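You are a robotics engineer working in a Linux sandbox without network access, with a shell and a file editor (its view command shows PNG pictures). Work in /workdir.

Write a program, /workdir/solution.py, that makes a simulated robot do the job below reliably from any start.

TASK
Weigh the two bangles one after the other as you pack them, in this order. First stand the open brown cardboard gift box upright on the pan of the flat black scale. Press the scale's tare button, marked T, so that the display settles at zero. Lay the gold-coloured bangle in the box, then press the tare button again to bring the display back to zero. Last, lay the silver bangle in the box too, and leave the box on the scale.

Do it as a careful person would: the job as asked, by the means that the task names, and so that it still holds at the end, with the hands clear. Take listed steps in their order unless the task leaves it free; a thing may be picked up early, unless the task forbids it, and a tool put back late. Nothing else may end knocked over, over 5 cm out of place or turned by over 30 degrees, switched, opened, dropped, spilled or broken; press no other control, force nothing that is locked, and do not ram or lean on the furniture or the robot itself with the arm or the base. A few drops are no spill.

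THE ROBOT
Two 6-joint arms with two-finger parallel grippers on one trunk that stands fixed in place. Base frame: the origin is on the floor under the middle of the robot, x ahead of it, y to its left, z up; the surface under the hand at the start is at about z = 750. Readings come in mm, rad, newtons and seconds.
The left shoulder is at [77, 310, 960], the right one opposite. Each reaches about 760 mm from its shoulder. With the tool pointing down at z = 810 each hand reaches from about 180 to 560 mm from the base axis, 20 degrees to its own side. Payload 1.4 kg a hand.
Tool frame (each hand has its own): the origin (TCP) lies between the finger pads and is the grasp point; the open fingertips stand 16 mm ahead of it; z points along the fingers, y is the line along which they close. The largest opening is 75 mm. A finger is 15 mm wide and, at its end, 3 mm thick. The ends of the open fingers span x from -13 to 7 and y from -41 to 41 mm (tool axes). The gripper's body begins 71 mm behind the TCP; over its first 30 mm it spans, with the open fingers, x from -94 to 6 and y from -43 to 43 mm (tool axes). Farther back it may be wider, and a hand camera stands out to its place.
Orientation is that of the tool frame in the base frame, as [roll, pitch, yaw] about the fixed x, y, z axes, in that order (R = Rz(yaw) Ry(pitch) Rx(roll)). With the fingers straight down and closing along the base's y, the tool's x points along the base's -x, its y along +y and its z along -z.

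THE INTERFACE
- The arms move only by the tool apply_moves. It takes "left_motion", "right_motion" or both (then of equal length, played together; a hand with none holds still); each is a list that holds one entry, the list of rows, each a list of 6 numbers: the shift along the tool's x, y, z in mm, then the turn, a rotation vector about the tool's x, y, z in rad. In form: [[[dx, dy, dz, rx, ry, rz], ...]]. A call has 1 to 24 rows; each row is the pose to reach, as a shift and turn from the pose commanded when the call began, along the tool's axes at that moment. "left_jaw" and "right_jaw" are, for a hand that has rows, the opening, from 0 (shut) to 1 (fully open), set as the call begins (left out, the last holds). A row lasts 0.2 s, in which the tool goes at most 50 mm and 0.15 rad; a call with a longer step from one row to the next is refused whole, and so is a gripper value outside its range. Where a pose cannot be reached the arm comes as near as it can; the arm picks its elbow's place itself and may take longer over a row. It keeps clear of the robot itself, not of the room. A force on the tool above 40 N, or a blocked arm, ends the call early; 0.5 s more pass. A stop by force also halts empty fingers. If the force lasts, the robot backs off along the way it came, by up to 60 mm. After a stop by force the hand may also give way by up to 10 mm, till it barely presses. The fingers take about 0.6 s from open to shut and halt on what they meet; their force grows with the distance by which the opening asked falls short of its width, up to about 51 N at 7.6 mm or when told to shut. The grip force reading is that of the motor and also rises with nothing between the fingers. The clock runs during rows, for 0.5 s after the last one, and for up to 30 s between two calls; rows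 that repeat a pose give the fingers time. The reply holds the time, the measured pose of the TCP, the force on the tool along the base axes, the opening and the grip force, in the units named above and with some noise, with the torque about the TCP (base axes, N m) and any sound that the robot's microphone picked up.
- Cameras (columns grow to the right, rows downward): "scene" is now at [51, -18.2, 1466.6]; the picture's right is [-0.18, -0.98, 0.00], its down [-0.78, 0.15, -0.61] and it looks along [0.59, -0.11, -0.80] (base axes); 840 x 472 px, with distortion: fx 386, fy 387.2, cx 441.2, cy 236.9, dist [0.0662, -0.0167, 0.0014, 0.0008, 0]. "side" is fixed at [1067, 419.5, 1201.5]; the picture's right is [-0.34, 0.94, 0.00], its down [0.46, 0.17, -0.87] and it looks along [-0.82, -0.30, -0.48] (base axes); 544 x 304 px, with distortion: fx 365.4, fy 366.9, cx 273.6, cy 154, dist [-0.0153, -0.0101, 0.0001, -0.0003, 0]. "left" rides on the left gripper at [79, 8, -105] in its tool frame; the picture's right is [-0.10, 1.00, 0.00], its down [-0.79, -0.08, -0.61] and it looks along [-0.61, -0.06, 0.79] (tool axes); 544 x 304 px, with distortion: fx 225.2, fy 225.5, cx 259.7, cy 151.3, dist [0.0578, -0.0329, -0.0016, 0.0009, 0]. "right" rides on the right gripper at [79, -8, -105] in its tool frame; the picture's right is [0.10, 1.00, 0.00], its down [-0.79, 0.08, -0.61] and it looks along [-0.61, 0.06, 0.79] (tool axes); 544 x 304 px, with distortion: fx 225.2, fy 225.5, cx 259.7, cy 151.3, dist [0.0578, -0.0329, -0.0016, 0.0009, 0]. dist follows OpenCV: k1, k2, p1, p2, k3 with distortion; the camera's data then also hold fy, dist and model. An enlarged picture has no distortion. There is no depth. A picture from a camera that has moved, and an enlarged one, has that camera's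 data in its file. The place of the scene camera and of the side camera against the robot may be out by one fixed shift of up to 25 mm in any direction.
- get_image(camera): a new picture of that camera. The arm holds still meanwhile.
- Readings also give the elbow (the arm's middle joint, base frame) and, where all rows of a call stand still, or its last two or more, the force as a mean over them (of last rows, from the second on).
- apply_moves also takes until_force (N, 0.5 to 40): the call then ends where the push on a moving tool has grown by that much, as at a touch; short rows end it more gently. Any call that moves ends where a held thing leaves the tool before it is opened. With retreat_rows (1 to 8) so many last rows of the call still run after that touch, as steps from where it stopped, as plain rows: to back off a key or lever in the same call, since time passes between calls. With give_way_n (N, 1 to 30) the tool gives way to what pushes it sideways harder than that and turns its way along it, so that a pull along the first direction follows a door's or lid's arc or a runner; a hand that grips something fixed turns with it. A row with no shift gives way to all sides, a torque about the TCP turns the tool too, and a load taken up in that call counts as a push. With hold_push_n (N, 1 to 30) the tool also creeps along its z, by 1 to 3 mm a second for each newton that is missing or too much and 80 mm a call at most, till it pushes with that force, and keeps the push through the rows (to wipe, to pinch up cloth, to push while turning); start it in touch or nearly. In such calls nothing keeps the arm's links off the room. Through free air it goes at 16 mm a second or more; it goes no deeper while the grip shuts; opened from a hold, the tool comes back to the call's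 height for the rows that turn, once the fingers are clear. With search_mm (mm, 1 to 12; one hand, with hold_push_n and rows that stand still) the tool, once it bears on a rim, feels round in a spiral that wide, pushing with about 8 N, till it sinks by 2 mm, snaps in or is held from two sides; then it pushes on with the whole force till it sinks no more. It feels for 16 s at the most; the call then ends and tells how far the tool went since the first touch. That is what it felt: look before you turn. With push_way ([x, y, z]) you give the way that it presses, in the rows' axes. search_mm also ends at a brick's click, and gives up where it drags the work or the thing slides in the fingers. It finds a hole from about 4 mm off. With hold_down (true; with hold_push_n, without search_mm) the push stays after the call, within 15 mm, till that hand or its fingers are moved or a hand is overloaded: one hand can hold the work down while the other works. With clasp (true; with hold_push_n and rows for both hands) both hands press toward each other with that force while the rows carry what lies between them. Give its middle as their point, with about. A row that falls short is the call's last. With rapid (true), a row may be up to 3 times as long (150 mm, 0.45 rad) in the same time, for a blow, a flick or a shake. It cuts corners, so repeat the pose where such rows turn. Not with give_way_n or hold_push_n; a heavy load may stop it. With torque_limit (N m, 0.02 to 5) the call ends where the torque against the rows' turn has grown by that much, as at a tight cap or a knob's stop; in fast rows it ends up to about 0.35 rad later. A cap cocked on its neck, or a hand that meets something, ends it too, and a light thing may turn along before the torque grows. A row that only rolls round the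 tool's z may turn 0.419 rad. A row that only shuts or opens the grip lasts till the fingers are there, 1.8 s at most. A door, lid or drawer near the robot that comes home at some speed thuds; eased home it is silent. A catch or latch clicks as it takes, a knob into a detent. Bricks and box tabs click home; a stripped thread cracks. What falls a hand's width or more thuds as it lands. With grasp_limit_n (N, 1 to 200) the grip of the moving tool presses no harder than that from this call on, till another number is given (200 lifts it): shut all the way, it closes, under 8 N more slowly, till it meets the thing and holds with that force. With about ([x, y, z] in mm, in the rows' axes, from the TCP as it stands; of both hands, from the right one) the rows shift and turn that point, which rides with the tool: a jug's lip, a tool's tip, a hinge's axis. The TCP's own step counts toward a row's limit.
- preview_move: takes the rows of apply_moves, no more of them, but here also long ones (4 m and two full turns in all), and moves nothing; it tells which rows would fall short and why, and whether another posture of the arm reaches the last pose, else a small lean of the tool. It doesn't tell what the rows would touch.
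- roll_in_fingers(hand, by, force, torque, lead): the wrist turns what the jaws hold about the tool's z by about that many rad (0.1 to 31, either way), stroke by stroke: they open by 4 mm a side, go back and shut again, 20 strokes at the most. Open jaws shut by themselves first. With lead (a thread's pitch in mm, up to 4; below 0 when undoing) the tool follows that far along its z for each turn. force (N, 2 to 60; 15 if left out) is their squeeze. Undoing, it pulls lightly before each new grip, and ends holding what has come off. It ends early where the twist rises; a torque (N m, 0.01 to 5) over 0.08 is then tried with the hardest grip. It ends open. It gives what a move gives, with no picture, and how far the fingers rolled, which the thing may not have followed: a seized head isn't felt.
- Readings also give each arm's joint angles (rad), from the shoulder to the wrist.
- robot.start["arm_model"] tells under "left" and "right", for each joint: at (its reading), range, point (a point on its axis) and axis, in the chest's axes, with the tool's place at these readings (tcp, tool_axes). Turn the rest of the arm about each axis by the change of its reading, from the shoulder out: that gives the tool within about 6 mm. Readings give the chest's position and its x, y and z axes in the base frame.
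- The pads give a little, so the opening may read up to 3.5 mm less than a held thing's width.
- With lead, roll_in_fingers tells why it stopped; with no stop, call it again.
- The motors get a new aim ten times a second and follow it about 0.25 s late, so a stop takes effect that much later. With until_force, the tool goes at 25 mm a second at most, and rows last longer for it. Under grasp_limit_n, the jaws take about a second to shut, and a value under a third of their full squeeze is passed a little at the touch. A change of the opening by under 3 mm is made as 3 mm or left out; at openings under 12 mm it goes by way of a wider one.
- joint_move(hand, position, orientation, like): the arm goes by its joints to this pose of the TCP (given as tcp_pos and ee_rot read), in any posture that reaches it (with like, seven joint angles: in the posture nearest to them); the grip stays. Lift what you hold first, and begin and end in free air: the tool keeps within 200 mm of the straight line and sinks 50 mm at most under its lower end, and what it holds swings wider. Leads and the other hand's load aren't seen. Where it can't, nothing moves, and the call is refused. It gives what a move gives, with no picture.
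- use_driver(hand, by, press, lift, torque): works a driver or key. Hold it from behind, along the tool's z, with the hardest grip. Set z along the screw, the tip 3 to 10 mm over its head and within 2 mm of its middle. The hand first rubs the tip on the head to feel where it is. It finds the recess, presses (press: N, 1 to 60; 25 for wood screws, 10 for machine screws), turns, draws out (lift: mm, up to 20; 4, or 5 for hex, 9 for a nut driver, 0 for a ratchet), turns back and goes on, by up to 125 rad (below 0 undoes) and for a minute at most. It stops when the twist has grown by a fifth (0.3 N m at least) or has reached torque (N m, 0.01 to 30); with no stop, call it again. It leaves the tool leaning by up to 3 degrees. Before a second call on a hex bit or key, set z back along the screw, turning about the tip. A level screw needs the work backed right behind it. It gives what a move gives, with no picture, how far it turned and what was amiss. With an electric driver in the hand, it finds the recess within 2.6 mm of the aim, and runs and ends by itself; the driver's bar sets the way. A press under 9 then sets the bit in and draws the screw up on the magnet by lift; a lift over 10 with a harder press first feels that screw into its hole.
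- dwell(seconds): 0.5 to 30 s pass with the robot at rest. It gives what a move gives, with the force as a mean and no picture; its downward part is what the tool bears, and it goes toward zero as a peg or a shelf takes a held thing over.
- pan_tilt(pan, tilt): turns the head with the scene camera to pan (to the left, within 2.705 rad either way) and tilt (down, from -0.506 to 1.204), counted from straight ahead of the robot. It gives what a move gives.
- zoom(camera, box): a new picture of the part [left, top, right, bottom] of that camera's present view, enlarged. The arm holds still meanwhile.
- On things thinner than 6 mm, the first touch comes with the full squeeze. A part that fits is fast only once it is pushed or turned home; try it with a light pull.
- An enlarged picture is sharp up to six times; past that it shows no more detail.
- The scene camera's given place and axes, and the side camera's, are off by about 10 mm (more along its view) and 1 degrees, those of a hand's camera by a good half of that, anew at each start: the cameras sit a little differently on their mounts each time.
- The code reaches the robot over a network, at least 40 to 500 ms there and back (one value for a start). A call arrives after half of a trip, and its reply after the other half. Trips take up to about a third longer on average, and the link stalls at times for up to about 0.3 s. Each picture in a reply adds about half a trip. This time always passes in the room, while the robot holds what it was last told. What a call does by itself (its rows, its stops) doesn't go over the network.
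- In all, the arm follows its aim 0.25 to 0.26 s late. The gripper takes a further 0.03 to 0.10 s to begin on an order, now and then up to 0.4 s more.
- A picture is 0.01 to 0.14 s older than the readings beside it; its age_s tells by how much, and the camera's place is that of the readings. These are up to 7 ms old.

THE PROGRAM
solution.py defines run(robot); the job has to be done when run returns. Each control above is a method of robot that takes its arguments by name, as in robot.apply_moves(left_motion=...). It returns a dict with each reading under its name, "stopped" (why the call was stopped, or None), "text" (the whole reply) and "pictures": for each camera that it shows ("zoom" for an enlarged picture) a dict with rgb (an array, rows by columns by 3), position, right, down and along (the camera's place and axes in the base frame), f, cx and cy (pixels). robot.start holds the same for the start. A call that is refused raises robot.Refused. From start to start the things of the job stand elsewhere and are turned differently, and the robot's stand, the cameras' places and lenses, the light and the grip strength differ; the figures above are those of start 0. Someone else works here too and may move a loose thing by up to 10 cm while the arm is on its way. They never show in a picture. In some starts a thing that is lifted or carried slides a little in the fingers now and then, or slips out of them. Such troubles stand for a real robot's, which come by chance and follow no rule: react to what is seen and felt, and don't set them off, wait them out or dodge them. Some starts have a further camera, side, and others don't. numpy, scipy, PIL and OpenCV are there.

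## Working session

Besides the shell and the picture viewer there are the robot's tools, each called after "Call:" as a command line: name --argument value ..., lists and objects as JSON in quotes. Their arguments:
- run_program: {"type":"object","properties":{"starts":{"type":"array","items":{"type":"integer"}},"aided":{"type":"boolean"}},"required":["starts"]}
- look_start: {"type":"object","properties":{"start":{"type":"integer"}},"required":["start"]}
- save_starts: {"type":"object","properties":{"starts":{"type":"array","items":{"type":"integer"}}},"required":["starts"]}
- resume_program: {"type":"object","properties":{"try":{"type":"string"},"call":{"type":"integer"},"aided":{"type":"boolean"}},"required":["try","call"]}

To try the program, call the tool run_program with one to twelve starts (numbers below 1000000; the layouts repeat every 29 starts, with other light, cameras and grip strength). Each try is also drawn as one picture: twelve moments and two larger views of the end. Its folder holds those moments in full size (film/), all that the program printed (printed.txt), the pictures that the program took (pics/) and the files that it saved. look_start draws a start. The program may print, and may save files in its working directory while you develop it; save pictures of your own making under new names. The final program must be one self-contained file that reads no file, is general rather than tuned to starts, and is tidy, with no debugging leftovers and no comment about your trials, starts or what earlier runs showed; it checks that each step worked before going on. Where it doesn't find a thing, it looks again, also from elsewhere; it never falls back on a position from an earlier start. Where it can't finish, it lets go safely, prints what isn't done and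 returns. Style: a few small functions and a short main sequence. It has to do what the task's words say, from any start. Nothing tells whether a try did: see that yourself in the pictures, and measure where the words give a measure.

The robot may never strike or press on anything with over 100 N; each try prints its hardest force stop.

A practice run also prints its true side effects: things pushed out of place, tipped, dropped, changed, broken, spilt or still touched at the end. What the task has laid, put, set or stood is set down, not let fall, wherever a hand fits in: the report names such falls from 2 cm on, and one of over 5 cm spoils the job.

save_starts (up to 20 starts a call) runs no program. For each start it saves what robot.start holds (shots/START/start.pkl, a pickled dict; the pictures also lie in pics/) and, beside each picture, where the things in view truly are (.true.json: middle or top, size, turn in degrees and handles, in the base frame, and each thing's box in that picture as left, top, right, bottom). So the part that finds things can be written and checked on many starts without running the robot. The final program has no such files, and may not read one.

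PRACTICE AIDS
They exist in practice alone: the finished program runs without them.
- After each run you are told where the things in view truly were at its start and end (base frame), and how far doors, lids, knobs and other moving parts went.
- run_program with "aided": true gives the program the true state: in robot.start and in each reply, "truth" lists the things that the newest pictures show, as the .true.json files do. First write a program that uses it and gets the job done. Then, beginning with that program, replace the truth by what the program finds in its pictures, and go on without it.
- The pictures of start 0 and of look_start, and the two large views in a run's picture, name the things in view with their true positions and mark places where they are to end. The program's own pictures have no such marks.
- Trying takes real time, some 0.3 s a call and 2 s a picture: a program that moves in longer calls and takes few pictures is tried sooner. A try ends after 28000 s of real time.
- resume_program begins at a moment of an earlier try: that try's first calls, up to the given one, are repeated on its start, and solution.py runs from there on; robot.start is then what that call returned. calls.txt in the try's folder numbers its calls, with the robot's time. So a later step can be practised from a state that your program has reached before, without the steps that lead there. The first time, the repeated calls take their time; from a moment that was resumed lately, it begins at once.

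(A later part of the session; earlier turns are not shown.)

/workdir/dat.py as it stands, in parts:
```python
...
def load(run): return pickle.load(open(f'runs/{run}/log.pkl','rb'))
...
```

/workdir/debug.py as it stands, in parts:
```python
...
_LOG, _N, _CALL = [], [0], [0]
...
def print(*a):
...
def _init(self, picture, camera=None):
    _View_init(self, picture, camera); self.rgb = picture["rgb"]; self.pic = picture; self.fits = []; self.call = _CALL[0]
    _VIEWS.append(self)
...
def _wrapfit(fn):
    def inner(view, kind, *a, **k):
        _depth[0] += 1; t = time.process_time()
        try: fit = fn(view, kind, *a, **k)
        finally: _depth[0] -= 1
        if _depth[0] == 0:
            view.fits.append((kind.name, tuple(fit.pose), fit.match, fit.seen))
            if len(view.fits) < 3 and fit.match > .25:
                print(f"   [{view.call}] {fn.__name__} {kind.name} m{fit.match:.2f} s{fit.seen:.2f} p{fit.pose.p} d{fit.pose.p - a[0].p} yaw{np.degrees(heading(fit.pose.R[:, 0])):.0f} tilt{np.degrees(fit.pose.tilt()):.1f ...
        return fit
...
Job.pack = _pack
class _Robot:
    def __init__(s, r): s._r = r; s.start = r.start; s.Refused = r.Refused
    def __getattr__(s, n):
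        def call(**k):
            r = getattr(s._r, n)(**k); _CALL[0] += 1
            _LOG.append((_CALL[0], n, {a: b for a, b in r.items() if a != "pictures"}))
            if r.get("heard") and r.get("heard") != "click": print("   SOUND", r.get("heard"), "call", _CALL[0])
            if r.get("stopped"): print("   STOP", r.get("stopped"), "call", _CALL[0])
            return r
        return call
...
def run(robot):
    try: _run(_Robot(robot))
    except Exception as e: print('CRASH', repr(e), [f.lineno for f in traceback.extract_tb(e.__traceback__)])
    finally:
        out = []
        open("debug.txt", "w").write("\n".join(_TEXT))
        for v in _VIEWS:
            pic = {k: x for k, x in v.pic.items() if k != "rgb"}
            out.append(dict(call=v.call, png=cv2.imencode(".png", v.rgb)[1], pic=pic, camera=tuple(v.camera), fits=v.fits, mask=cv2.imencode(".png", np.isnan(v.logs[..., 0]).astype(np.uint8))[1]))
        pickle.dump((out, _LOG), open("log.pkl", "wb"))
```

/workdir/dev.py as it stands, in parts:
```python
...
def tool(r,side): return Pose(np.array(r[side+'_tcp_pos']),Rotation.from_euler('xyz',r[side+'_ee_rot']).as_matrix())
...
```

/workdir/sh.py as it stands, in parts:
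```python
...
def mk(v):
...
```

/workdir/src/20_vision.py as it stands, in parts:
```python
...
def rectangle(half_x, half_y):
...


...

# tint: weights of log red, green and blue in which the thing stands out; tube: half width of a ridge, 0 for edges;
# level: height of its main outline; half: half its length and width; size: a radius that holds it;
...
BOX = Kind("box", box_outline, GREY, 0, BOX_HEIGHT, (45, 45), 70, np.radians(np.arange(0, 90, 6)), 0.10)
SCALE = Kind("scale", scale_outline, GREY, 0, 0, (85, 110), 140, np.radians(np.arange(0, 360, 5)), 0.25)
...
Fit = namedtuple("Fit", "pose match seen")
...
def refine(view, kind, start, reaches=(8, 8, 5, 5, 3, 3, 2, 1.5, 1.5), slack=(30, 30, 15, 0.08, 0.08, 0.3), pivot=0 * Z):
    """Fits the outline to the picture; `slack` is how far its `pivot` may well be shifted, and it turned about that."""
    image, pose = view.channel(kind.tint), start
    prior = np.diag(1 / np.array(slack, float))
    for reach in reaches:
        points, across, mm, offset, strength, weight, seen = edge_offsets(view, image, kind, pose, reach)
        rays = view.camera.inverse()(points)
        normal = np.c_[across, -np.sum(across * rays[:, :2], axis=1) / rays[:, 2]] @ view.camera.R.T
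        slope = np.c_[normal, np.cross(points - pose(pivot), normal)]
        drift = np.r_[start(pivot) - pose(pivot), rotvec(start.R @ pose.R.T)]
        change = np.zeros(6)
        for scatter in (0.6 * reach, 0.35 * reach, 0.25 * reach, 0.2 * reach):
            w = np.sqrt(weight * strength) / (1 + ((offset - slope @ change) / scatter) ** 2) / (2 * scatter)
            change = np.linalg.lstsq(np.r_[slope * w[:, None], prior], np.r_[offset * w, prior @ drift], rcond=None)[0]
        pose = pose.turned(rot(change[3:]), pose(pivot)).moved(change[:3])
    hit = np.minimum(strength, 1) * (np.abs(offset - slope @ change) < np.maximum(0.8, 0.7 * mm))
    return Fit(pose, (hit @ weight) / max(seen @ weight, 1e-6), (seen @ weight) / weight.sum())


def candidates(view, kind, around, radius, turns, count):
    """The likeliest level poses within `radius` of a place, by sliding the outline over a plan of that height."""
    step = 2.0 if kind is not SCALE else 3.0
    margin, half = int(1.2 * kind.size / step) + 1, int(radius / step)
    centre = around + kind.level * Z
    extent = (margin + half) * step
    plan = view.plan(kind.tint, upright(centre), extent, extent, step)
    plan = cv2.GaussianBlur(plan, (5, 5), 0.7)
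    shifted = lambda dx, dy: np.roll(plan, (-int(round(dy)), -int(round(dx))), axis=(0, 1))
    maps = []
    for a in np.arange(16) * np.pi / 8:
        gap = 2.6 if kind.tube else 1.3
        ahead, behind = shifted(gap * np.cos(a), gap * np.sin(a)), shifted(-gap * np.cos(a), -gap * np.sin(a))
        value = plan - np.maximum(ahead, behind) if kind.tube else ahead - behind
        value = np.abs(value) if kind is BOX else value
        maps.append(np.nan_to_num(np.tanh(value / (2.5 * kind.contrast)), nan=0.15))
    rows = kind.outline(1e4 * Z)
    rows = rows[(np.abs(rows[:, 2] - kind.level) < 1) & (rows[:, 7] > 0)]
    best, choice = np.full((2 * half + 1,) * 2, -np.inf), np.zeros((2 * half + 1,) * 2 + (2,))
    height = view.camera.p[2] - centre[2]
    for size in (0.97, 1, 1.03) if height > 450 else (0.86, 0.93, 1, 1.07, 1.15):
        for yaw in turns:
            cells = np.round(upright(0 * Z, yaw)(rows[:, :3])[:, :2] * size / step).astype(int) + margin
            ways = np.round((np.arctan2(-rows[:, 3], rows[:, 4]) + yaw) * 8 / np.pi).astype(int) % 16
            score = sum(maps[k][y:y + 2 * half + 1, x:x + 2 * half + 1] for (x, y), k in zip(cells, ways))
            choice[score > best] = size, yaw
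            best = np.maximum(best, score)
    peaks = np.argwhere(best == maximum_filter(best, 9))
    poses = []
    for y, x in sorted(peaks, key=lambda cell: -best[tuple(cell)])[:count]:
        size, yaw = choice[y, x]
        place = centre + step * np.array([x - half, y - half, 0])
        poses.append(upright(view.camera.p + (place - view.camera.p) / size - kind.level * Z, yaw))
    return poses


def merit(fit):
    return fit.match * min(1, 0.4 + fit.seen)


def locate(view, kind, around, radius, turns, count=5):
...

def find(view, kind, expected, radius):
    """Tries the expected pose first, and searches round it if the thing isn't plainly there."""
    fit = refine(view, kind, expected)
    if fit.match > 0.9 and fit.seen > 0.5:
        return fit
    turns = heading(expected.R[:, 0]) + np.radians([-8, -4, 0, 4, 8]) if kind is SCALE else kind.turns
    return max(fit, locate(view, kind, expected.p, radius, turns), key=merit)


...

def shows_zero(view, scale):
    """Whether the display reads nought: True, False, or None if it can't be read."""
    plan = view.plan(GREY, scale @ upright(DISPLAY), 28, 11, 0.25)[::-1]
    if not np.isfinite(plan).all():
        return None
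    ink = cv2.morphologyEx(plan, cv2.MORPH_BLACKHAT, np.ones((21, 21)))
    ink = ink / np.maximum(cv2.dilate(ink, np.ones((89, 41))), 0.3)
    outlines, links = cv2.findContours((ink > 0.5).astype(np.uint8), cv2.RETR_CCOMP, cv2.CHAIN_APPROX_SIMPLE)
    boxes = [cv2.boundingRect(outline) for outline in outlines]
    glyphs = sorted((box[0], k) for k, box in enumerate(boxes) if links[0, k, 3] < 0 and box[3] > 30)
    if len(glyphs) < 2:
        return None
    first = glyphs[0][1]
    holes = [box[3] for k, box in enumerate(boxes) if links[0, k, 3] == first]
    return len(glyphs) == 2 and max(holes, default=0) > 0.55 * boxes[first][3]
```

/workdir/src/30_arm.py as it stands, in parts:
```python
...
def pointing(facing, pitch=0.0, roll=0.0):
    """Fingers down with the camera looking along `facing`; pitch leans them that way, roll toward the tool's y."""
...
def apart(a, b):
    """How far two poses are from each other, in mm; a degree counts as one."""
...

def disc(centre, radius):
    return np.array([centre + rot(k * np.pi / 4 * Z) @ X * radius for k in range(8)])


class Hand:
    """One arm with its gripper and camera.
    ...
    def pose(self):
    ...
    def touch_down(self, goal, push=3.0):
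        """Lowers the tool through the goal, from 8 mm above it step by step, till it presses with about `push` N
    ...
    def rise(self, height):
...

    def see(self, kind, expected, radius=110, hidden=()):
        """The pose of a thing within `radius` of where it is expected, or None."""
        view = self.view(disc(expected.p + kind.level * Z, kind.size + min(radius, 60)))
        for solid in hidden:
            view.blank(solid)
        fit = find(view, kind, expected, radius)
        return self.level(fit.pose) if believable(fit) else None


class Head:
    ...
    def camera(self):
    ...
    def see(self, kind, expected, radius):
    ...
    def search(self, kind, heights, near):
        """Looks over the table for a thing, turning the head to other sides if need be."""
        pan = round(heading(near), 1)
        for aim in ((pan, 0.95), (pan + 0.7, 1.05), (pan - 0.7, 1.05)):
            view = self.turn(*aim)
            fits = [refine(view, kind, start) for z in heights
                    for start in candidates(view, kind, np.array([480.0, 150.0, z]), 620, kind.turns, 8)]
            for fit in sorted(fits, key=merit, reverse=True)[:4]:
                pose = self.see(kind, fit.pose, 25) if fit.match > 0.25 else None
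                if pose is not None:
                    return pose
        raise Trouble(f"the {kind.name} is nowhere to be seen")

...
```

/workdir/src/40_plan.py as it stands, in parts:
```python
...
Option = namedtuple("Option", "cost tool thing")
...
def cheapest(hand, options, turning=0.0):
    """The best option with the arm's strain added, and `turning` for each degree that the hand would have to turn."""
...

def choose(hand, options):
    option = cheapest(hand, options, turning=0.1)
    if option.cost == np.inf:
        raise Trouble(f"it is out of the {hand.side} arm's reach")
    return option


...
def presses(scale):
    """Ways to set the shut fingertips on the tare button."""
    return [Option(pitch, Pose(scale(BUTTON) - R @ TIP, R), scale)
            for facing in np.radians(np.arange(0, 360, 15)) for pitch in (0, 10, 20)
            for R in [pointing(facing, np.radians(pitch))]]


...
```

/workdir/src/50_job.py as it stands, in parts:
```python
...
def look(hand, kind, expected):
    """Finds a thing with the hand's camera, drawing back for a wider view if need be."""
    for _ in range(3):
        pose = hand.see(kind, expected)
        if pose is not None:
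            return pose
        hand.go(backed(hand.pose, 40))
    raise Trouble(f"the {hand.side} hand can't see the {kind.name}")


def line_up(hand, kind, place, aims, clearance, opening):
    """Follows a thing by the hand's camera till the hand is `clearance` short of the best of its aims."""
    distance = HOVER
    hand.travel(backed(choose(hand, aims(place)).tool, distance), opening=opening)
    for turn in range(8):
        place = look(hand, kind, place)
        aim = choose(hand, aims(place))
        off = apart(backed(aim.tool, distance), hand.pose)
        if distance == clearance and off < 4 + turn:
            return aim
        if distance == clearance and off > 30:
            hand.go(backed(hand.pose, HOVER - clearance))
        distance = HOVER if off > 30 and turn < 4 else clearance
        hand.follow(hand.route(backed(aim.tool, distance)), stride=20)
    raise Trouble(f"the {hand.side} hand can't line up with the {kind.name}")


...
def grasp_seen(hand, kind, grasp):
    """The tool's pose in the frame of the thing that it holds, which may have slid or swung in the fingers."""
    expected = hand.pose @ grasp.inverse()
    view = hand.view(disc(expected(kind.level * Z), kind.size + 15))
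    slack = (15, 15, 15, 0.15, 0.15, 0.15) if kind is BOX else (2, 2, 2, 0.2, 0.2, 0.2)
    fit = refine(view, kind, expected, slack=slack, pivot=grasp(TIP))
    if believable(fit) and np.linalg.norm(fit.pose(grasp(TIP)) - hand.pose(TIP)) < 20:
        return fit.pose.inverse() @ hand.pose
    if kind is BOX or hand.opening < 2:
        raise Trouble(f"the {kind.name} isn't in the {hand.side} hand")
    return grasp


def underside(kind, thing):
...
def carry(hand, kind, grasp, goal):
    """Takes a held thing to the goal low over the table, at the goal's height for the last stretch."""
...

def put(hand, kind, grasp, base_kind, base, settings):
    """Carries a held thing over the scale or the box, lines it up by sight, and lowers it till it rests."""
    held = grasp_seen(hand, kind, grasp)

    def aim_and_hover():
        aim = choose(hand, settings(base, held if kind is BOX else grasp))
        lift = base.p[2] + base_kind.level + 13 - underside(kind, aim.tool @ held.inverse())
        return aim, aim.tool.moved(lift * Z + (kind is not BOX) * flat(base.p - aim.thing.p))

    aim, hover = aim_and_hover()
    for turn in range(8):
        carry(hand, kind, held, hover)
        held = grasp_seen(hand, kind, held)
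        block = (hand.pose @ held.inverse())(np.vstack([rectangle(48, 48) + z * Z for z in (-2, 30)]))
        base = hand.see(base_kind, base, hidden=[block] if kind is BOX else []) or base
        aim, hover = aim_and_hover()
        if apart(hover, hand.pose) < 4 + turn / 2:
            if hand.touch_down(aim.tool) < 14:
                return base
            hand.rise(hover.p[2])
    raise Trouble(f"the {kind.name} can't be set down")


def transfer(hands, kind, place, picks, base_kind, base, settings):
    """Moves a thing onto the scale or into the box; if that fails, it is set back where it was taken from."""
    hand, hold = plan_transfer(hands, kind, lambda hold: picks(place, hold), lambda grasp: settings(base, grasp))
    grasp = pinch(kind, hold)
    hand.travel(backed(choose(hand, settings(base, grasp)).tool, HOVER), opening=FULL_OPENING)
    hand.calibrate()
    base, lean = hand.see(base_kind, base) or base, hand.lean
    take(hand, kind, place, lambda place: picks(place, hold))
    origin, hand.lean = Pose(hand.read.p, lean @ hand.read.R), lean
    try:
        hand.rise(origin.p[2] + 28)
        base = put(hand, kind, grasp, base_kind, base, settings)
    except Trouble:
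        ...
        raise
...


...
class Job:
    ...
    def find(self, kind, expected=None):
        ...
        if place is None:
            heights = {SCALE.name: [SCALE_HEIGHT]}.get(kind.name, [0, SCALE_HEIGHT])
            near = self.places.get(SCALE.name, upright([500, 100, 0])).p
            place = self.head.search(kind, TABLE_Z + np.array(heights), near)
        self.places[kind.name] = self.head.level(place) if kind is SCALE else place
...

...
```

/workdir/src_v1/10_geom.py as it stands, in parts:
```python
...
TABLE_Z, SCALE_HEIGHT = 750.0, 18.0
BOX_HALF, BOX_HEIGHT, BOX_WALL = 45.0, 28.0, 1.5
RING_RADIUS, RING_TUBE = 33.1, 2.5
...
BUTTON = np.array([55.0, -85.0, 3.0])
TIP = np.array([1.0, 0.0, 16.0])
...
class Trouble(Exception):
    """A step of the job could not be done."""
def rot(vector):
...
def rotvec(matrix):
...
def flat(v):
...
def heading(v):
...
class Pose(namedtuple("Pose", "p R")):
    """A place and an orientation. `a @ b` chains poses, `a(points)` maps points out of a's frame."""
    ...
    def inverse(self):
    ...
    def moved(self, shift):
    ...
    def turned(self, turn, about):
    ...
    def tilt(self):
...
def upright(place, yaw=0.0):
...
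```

View /workdir/v/s.png

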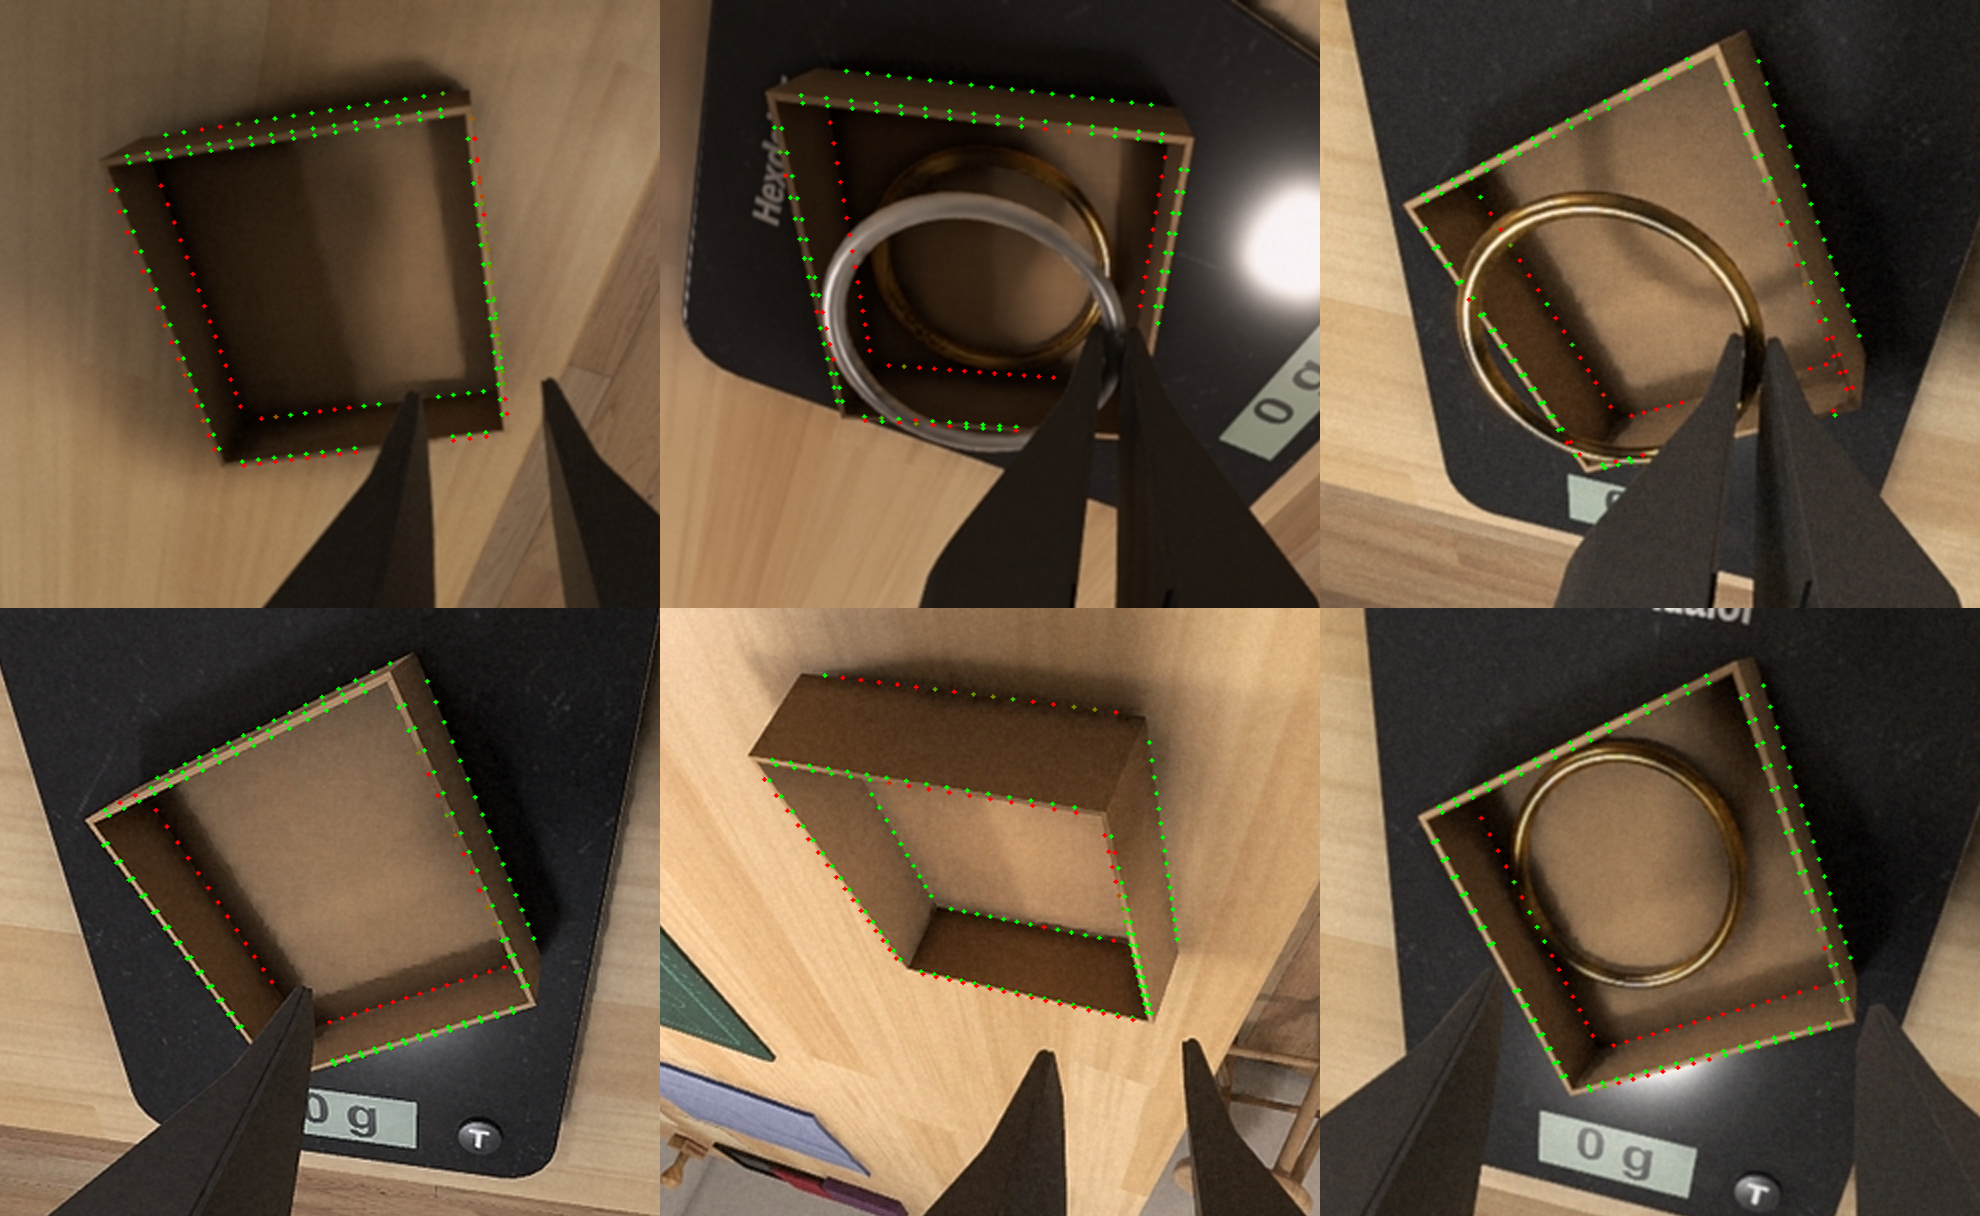

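```bash
cd /workdir && python3 - <<'E'
V='src/20_vision.py'; s=open(V).read()
a=s.index('def candidates('); b=s.index('def shows_zero(')
s=s[:a]+'''def candidates(view, kind, around, radius, turns, count):
    """The likeliest level poses within `radius` of a place, by sliding the outline over a plan at that height."""
    step = 2.0 if kind is not SCALE else 3.0
    margin, half = int(kind.size / step) + 1, int(radius / step)
    extent = (margin + half) * step
    plan = cv2.GaussianBlur(view.plan(kind.tint, upright(around + kind.level * Z), extent, extent, step), (5, 5), 0.7)
    maps = []
    for a in np.arange(16) * np.pi / 8:
        cells = np.round((2.6 if kind.tube else 1.3) * np.array([np.sin(a), np.cos(a)])).astype(int)
        ahead, behind = np.roll(plan, -cells, axis=(0, 1)), np.roll(plan, cells, axis=(0, 1))
        value = plan - np.maximum(ahead, behind) if kind.tube else ahead - behind
        value = np.abs(value) if kind is BOX else value
        maps.append(np.nan_to_num(np.tanh(value / (2.5 * kind.contrast)), nan=0.15))
    rows = kind.outline(1e4 * Z)
    rows = rows[(np.abs(rows[:, 2] - kind.level) < 1) & (rows[:, 7] > 0)]
    best, yaws = np.full((2 * half + 1,) * 2, -np.inf), np.zeros((2 * half + 1,) * 2)
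    for yaw in turns:
        cells = np.round(upright(0 * Z, yaw)(rows[:, :3])[:, :2] / step).astype(int) + margin
        ways = np.round((np.arctan2(-rows[:, 3], rows[:, 4]) + yaw) * 8 / np.pi).astype(int) % 16
        score = sum(maps[k][y:y + 2 * half + 1, x:x + 2 * half + 1] for (x, y), k in zip(cells, ways))
        yaws[score > best] = yaw
        best = np.maximum(best, score)
    peaks = sorted(np.argwhere(best == maximum_filter(best, 7)), key=lambda cell: -best[tuple(cell)])
    return [upright(around + step * np.array([x - half, y - half, 0]), yaws[y, x]) for y, x in peaks[:count]]


def merit(fit):
    return fit.match * min(1, 0.4 + fit.seen)


def believable(fit):
    return merit(fit) > 0.62 and fit.seen > 0.25


def find(view, kind, expected, radius, leeway=10):
    """The best fit of a thing within `radius` of where it is expected, and `leeway` mm of that height.

    The expected pose is tried first, then the likeliest places round it, then shifts of the best fit so far.
    """
    def fitted(start):
        fit = refine(view, kind, start)
        doubt = max(0, abs(fit.pose.p[2] - expected.p[2]) - leeway) / 40 + max(0, fit.pose.tilt() - 0.5)
        return fit._replace(match=fit.match - doubt)

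    best = fitted(expected)
    if merit(best) < 0.93:
        turns = heading(expected.R[:, 0]) + np.radians([-8, -4, 0, 4, 8]) if kind is SCALE else kind.turns
        best = max([best] + [fitted(start) for up in (-leeway, 0, leeway)
                             for start in candidates(view, kind, expected.p + up * Z, radius, turns, 4)], key=merit)
    for _ in range(2):
        if best.match < 0.93:
            start = upright(flat(best.pose.p) + expected.p[2] * Z, heading(best.pose.R[:, 0]))
            nearby = [best.pose, start] + [start.moved(shift) for shift in disc(0 * Z, 11) @ start.R.T]
            best = max([best] + [fitted(start) for start in nearby], key=merit)
    return best


'''+s[b:]
old="    return Fit(pose, (hit @ weight) / max(seen @ weight, 1e-6), (seen @ weight) / weight.sum())"
new="    weight = weight ** 2 if kind is BOX else weight\n"+old
assert old in s; s=s.replace(old,new); open(V,'w').write(s)
A='src/30_arm.py'; s=open(A).read()
d='''def disc(centre, radius):
    return np.array([centre + rot(k * np.pi / 4 * Z) @ X * radius for k in range(8)])


'''
assert d in s; open(A,'w').write(s.replace(d,''))
G='src/10_geom.py'; s=open(G).read(); open(G,'w').write(s+d.replace('(centre, radius):\n','(centre, radius):\n    """Eight points on a level circle."""\n'))
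E
cat > t14.py <<'E'
from sh import *
import time
S=pickle.load(open('boxset.pkl','rb')); rng=np.random.default_rng(int(sys.argv[1])); part=int(sys.argv[1])%2
bad=0;n=0;t0=time.time(); M=[]
for i,(k,(v,p,m,s,head)) in enumerate(S.items()):
    if i%2!=part or (head and i%8>1): continue
    view=mk(v); tp=Pose(*p); real=m>.6
    if not real: tp=upright([*tp.p[:2],770],heading(tp.R[:,0]))
    tcp=view.camera.p+view.camera.R[:,2]*130
    turn=rot(np.r_[rng.normal(0,.035,2),0]) if not head else np.eye(3)
    view.camera=view.camera.turned(turn,tcp); tp=tp.turned(turn,tcp)
    ex=upright(tp.p+rng.uniform(-1,1,3)*[25,25,9],heading(tp.R[:,0])+rng.uniform(-.1,.1))
    f=find(view,BOX,ex,110); d=np.linalg.norm(f.pose.p-tp.p); n+=1
    if real and d<4: M.append(merit(f))
    if not real or d>4 or merit(f)<.72: print(k,head,'real' if real else 'none',f'{f.match:.2f} {f.seen:.2f} merit {merit(f):.2f}',f.pose.p-tp.p,flush=True)
print(n,np.percentile(M,[0,5,25,50])*100,(time.time()-t0)/n)
E
(OMP_NUM_THREADS=1 python3 t14.py 0 > o0.txt & OMP_NUM_THREADS=1 python3 t14.py 1 > o1.txt; wait; cat o0.txt o1.txt)
```

```text
('006_start11', 97) False none 0.49 0.73 merit 0.49 [ 27.9  19.3 -18.2]
('006_start11', 114) False none 0.46 0.88 merit 0.46 [ 87.8 -94.5  15.8]
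('006_start11', 136) False none 0.39 0.89 merit 0.39 [ 14.2 -30.9  -0.2]
('006_start11', 151) False none 0.53 0.67 merit 0.53 [ 3.  -1.7  2.6]
('008_start0', 29) False real 0.60 0.76 merit 0.60 [-33.8  31.3  14.7]
('010_start40', 23) False real 0.71 0.90 merit 0.71 [ 0.  0. -0.]
('010_start52', 83) False none 0.57 0.68 merit 0.57 [ 5.1 -2.6 17.6]
('010_start52', 95) False none 0.55 0.75 merit 0.55 [ 4.4 21.1  4.7]
('010_start52', 107) False none 0.53 0.65 merit 0.53 [-14.4  32.    9. ]
('010_start52', 119) False none 0.51 0.66 merit 0.51 [-10.   34.2   9.3]
('010_start63', 205) False real 0.71 0.79 merit 0.71 [ 0.  -0.1  0.1]
65 [70.6 77.1 84.2 89. ] 1.3315171058361346
('006_start11', 91) False none 0.49 0.62 merit 0.49 [-11.8  -2.6   1.2]
('006_start11', 105) False none 0.40 0.83 merit 0.40 [ 23.1 -19.9   5.7]
('006_start11', 124) False none 0.40 0.62 merit 0.40 [125.8  46.7 -11.9]
('006_start11', 142) False none 0.51 0.65 merit 0.51 [ 9.3  0.2 -2. ]
('010_start52', 89) False none 0.53 0.82 merit 0.53 [10.6 23.4 -0.1]
('010_start52', 101) False none 0.49 0.74 merit 0.49 [ 7.1 15.7 10.3]
('010_start52', 113) False none 0.51 0.75 merit 0.51 [-2.4 -9.6  8.1]
('010_start52', 125) False none 0.55 0.81 merit 0.55 [-0.4 28.  -1.2]
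('010_start63', 208) False real 0.69 0.80 merit 0.69 [ -5.2 -12.2  13.2]
69 [74.5 76.7 85.6 89.9] 1.288877490637959
```

```bash
cd /workdir && sed -i "s/^keys=.*/keys=[('010_start63',208),('010_start63',198),('010_start40',23)]/" t13.py && python3 t13.py
```

```text
('010_start63', 208) 0.65 0.55
('010_start63', 198) 0.69 0.46
('010_start40', 23) 0.69 0.55
```

View /workdir/v/s.png

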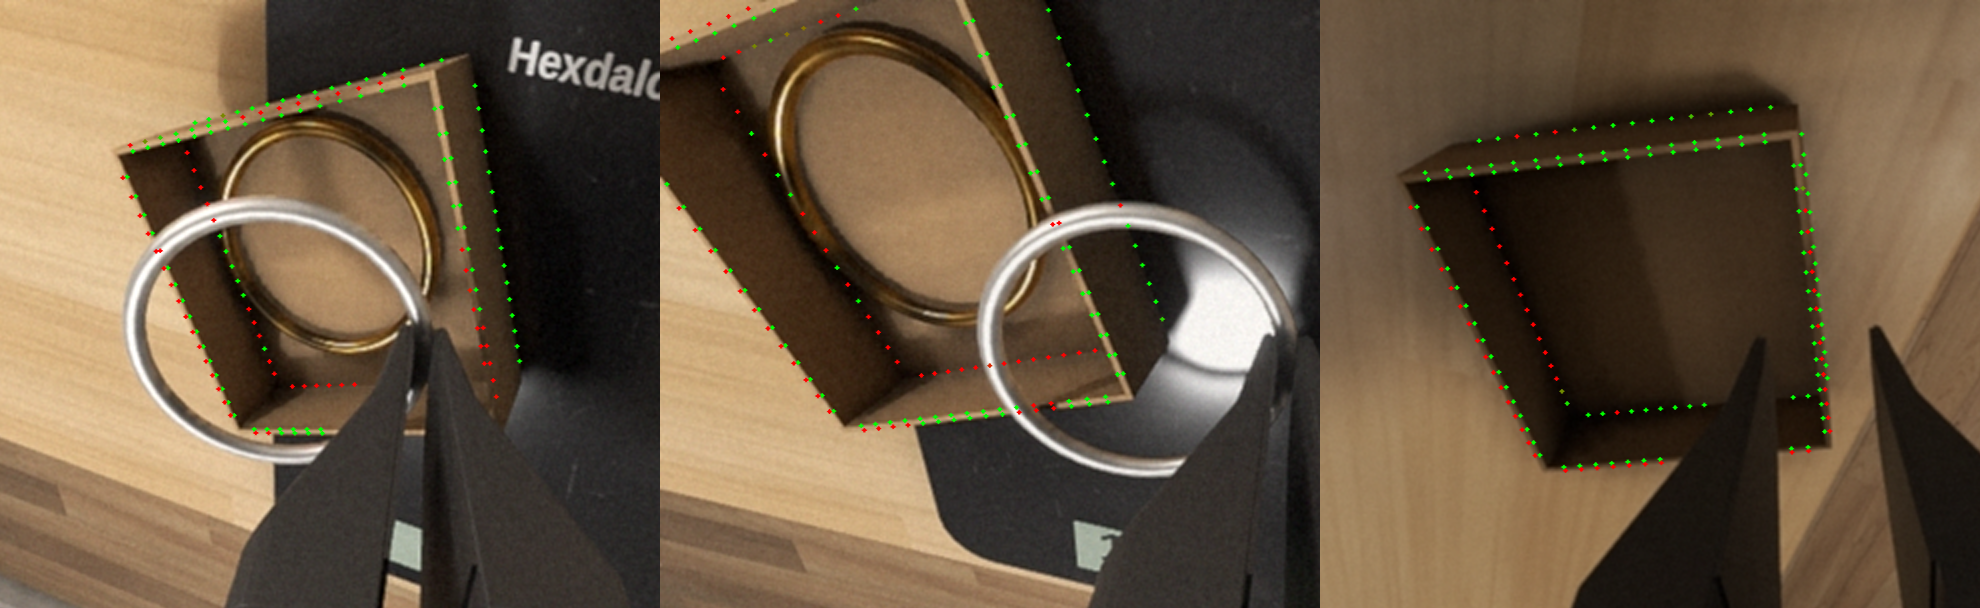

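```bash
cd /workdir && python3 - <<'E'
def sub(path, old, new):
    s=open(path).read(); assert s.count(old)==1, (path, old, s.count(old)); open(path,'w').write(s.replace(old,new))
V,A,P,J='src/20_vision.py','src/30_arm.py','src/40_plan.py','src/50_job.py'
sub(V,'''def find(view, kind, expected, radius, leeway=10):
    """The best fit of a thing within `radius` of where it is expected, and `leeway` mm of that height.
''','''def find(view, kind, expected, radius):
    """The best fit of a thing within `radius` of where it is expected, and at about that height.
''')
sub(V,"expected.p[2]) - leeway) / 40","expected.p[2]) - 11) / 40")
sub(V,"for up in (-leeway, 0, leeway)","for up in (-10, 0, 10)")
sub(V,'''# tint: weights''','''def held_solids(kind, pose):
    """Convex pieces that enclose the box or a bangle."""
    if kind is BOX:
        return [pose(np.vstack([rectangle(48, 48) + z * Z for z in (-2, BOX_HEIGHT + 2)]))]
    piece = np.array([[RING_RADIUS + x, y, z] for x in (-3.5, 3) for y in (-7, 7) for z in (0, 2 * RING_TUBE)])
    return [(pose @ upright(0 * Z, k * np.pi / 8))(piece) for k in range(16)]


# tint: weights''')
sub(A,'''    def see(self, kind, expected, radius=110, hidden=()):
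        """The pose of a thing within `radius` of where it is expected, or None."""
        view = self.view(disc(expected.p + kind.level * Z, kind.size + min(radius, 60)))''',
'''    def see(self, kind, expected, radius=50, hidden=()):
        """The pose of a thing within `radius` of where it is expected, or None."""
        view = self.view(disc(expected.p + kind.level * Z, kind.size + radius))''')
sub(A,'''            fits = [refine(view, kind, start) for z in heights
                    for start in candidates(view, kind, np.array([480.0, 150.0, z]), 620, kind.turns, 8)]
            for fit in sorted(fits, key=merit, reverse=True)[:4]:
                pose = self.see(kind, fit.pose, 25) if fit.match > 0.25 else None
                if pose is not None:
                    return pose
''','''            leads = [(merit(refine(view, kind, start)), start) for z in heights
                     for start in candidates(view, kind, np.array([480.0, 150.0, z]), 620, kind.turns, 8)]
            for promise, start in sorted(leads, key=lambda lead: -lead[0])[:6]:
                pose = self.see(kind, start, 25) if promise > 0.25 else None
                if pose is not None:
                    return pose
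''')
sub(P,'''def choose(hand, options):
    option = cheapest(hand, options, turning=0.1)''','''def choose(hand, options, firmness=0):
    """The best option from where the hand is; the firmer, the more it keeps to the hand's present turn."""
    option = cheapest(hand, options, turning=0.1 + firmness)''')
sub(P,'''    return [Option(pitch, Pose(scale(BUTTON) - R @ TIP, R), scale)
            for facing in np.radians(np.arange(0, 360, 15)) for pitch in (0, 10, 20)
            for R in [pointing(facing, np.radians(pitch))]]''',
'''    leans = [(0, 0)] + [lean for degrees in (10, 20) for lean in ((degrees, 0), (0, degrees), (0, -degrees))]
    return [Option(pitch + abs(roll), Pose(scale(BUTTON) - R @ TIP, R), scale)
            for facing in range(0, 360, 15) for pitch, roll in leans for R in [pointing(*np.radians([facing, pitch, roll]))]]''')
sub(J,'''    for _ in range(3):
        pose = hand.see(kind, expected)
''','''    for radius in (50, 110, 110):
        pose = hand.see(kind, expected, radius)
''')
sub(J,'''        aim = choose(hand, aims(place))
        off =''','''        aim = choose(hand, aims(place), firmness=turn)
        off =''')
sub(J,'''    slack = (15, 15, 15, 0.15, 0.15, 0.15) if kind is BOX else (2, 2, 2, 0.2, 0.2, 0.2)
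    fit = refine(view, kind, expected, slack=slack, pivot=grasp(TIP))
''','''    slack = [15 if kind is BOX else 2] * 3 + [0.2] * 3
    swings = [0 * Z] + [way * 0.2 * axis for axis in hand.pose.R.T[:2] for way in (1, -1)]
    fit = max((refine(view, kind, expected.turned(rot(swing), hand.pose.p), slack=slack, pivot=grasp(TIP))
               for swing in swings), key=merit)
''')
s=open(J).read(); a=s.index('def put('); b=s.index('def transfer(')
s=s[:a]+'''def put(hand, kind, grasp, base_kind, base, settings):
    """Carries a held thing over the scale or the box, lines it up by sight, and lowers it till it rests."""
    held = grasp_seen(hand, kind, grasp)
    for turn in range(9):
        aim = choose(hand, settings(base, held if kind is BOX else grasp), firmness=max(0, turn - 1))
        lift = base.p[2] + base_kind.level + 13 - underside(kind, aim.tool @ held.inverse())
        hover = aim.tool.moved(lift * Z + (kind is not BOX) * flat(base.p - aim.thing.p))
        if turn and apart(hover.moved((hand.pose.p[2] - hover.p[2]) * Z), hand.pose) < 3 + turn / 2:
            if hand.touch_down(aim.tool) < 14:
                return base
            hand.rise(hover.p[2])
        carry(hand, kind, held, hover)
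        held = grasp_seen(hand, kind, held)
        seen = hand.see(base_kind, base, hidden=held_solids(kind, hand.pose @ held.inverse()))
        if seen is None and base_kind is BOX:
            raise Trouble("the box is no longer seen where it was")
        base = seen or base
    raise Trouble(f"the {kind.name} can't be set down")


'''+s[b:]
open(J,'w').write(s)
sub(J,'''            heights = {SCALE.name: [SCALE_HEIGHT]}.get(kind.name, [0, SCALE_HEIGHT])
''','''            heights = SCALE_HEIGHT + np.array([0, -20, 20]) if kind is SCALE else np.array([0, SCALE_HEIGHT])
''')
sub(J,"TABLE_Z + np.array(heights), near","TABLE_Z + heights, near")
E
python3 - <<'E'
s=open('/workdir/debug.py').read()
s=s.replace("view.fits.append((kind.name, tuple(fit.pose), fit.match, fit.seen))","view.fits.append((kind.name, tuple(fit.pose), fit.match, fit.seen)); view.args.append((fn.__name__, tuple(a[0]), a[1:]))")
s=s.replace("self.fits = []; self.call","self.fits = []; self.args = []; self.call").replace("fits=v.fits,","fits=v.fits, args=v.args,")
s=s.replace("if len(view.fits) < 3 and fit.match > .25:","if fn.__name__ == 'find' or (len(view.fits) < 2 and fit.match > .25):")
s=s.replace('''class _Robot:''','''_gs = grasp_seen
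def grasp_seen(hand, kind, grasp):
    g = _gs(hand, kind, grasp); d = grasp.inverse() @ g; a = np.degrees(rotvec(d.R))
    print(f"   [{_CALL[0]}] held shift", (g.inverse() .p - grasp.inverse().p), "turn", a); return g
class _Robot:''')
open('/workdir/debug.py','w').write(s)
E
./build.sh; cat t6.py
```

```text
1076 solution.py
from dev import *
import time
for s in (1,5,7,12,20,23):
    L=dict(load(f'005_start{s}')); T=things(s); v=View(pic(L['scene'])); out=[]
    for k in (SCALE,BOX,GOLD,SILVER):
        tp=truepose(T,k); t0=time.time()
        c=candidates(v,k,np.array([500,150,tp.p[2]]),500,k.turns,6)
        out.append(k.name[:4]+' '+' '.join(f"{'*' if np.linalg.norm((p.p-tp.p)[:2])<45 else ''}{refine(v,k,p).match:.2f}" for p in c)+f' t{time.time()-t0:.1f}')
    print(s,' | '.join(out))
```

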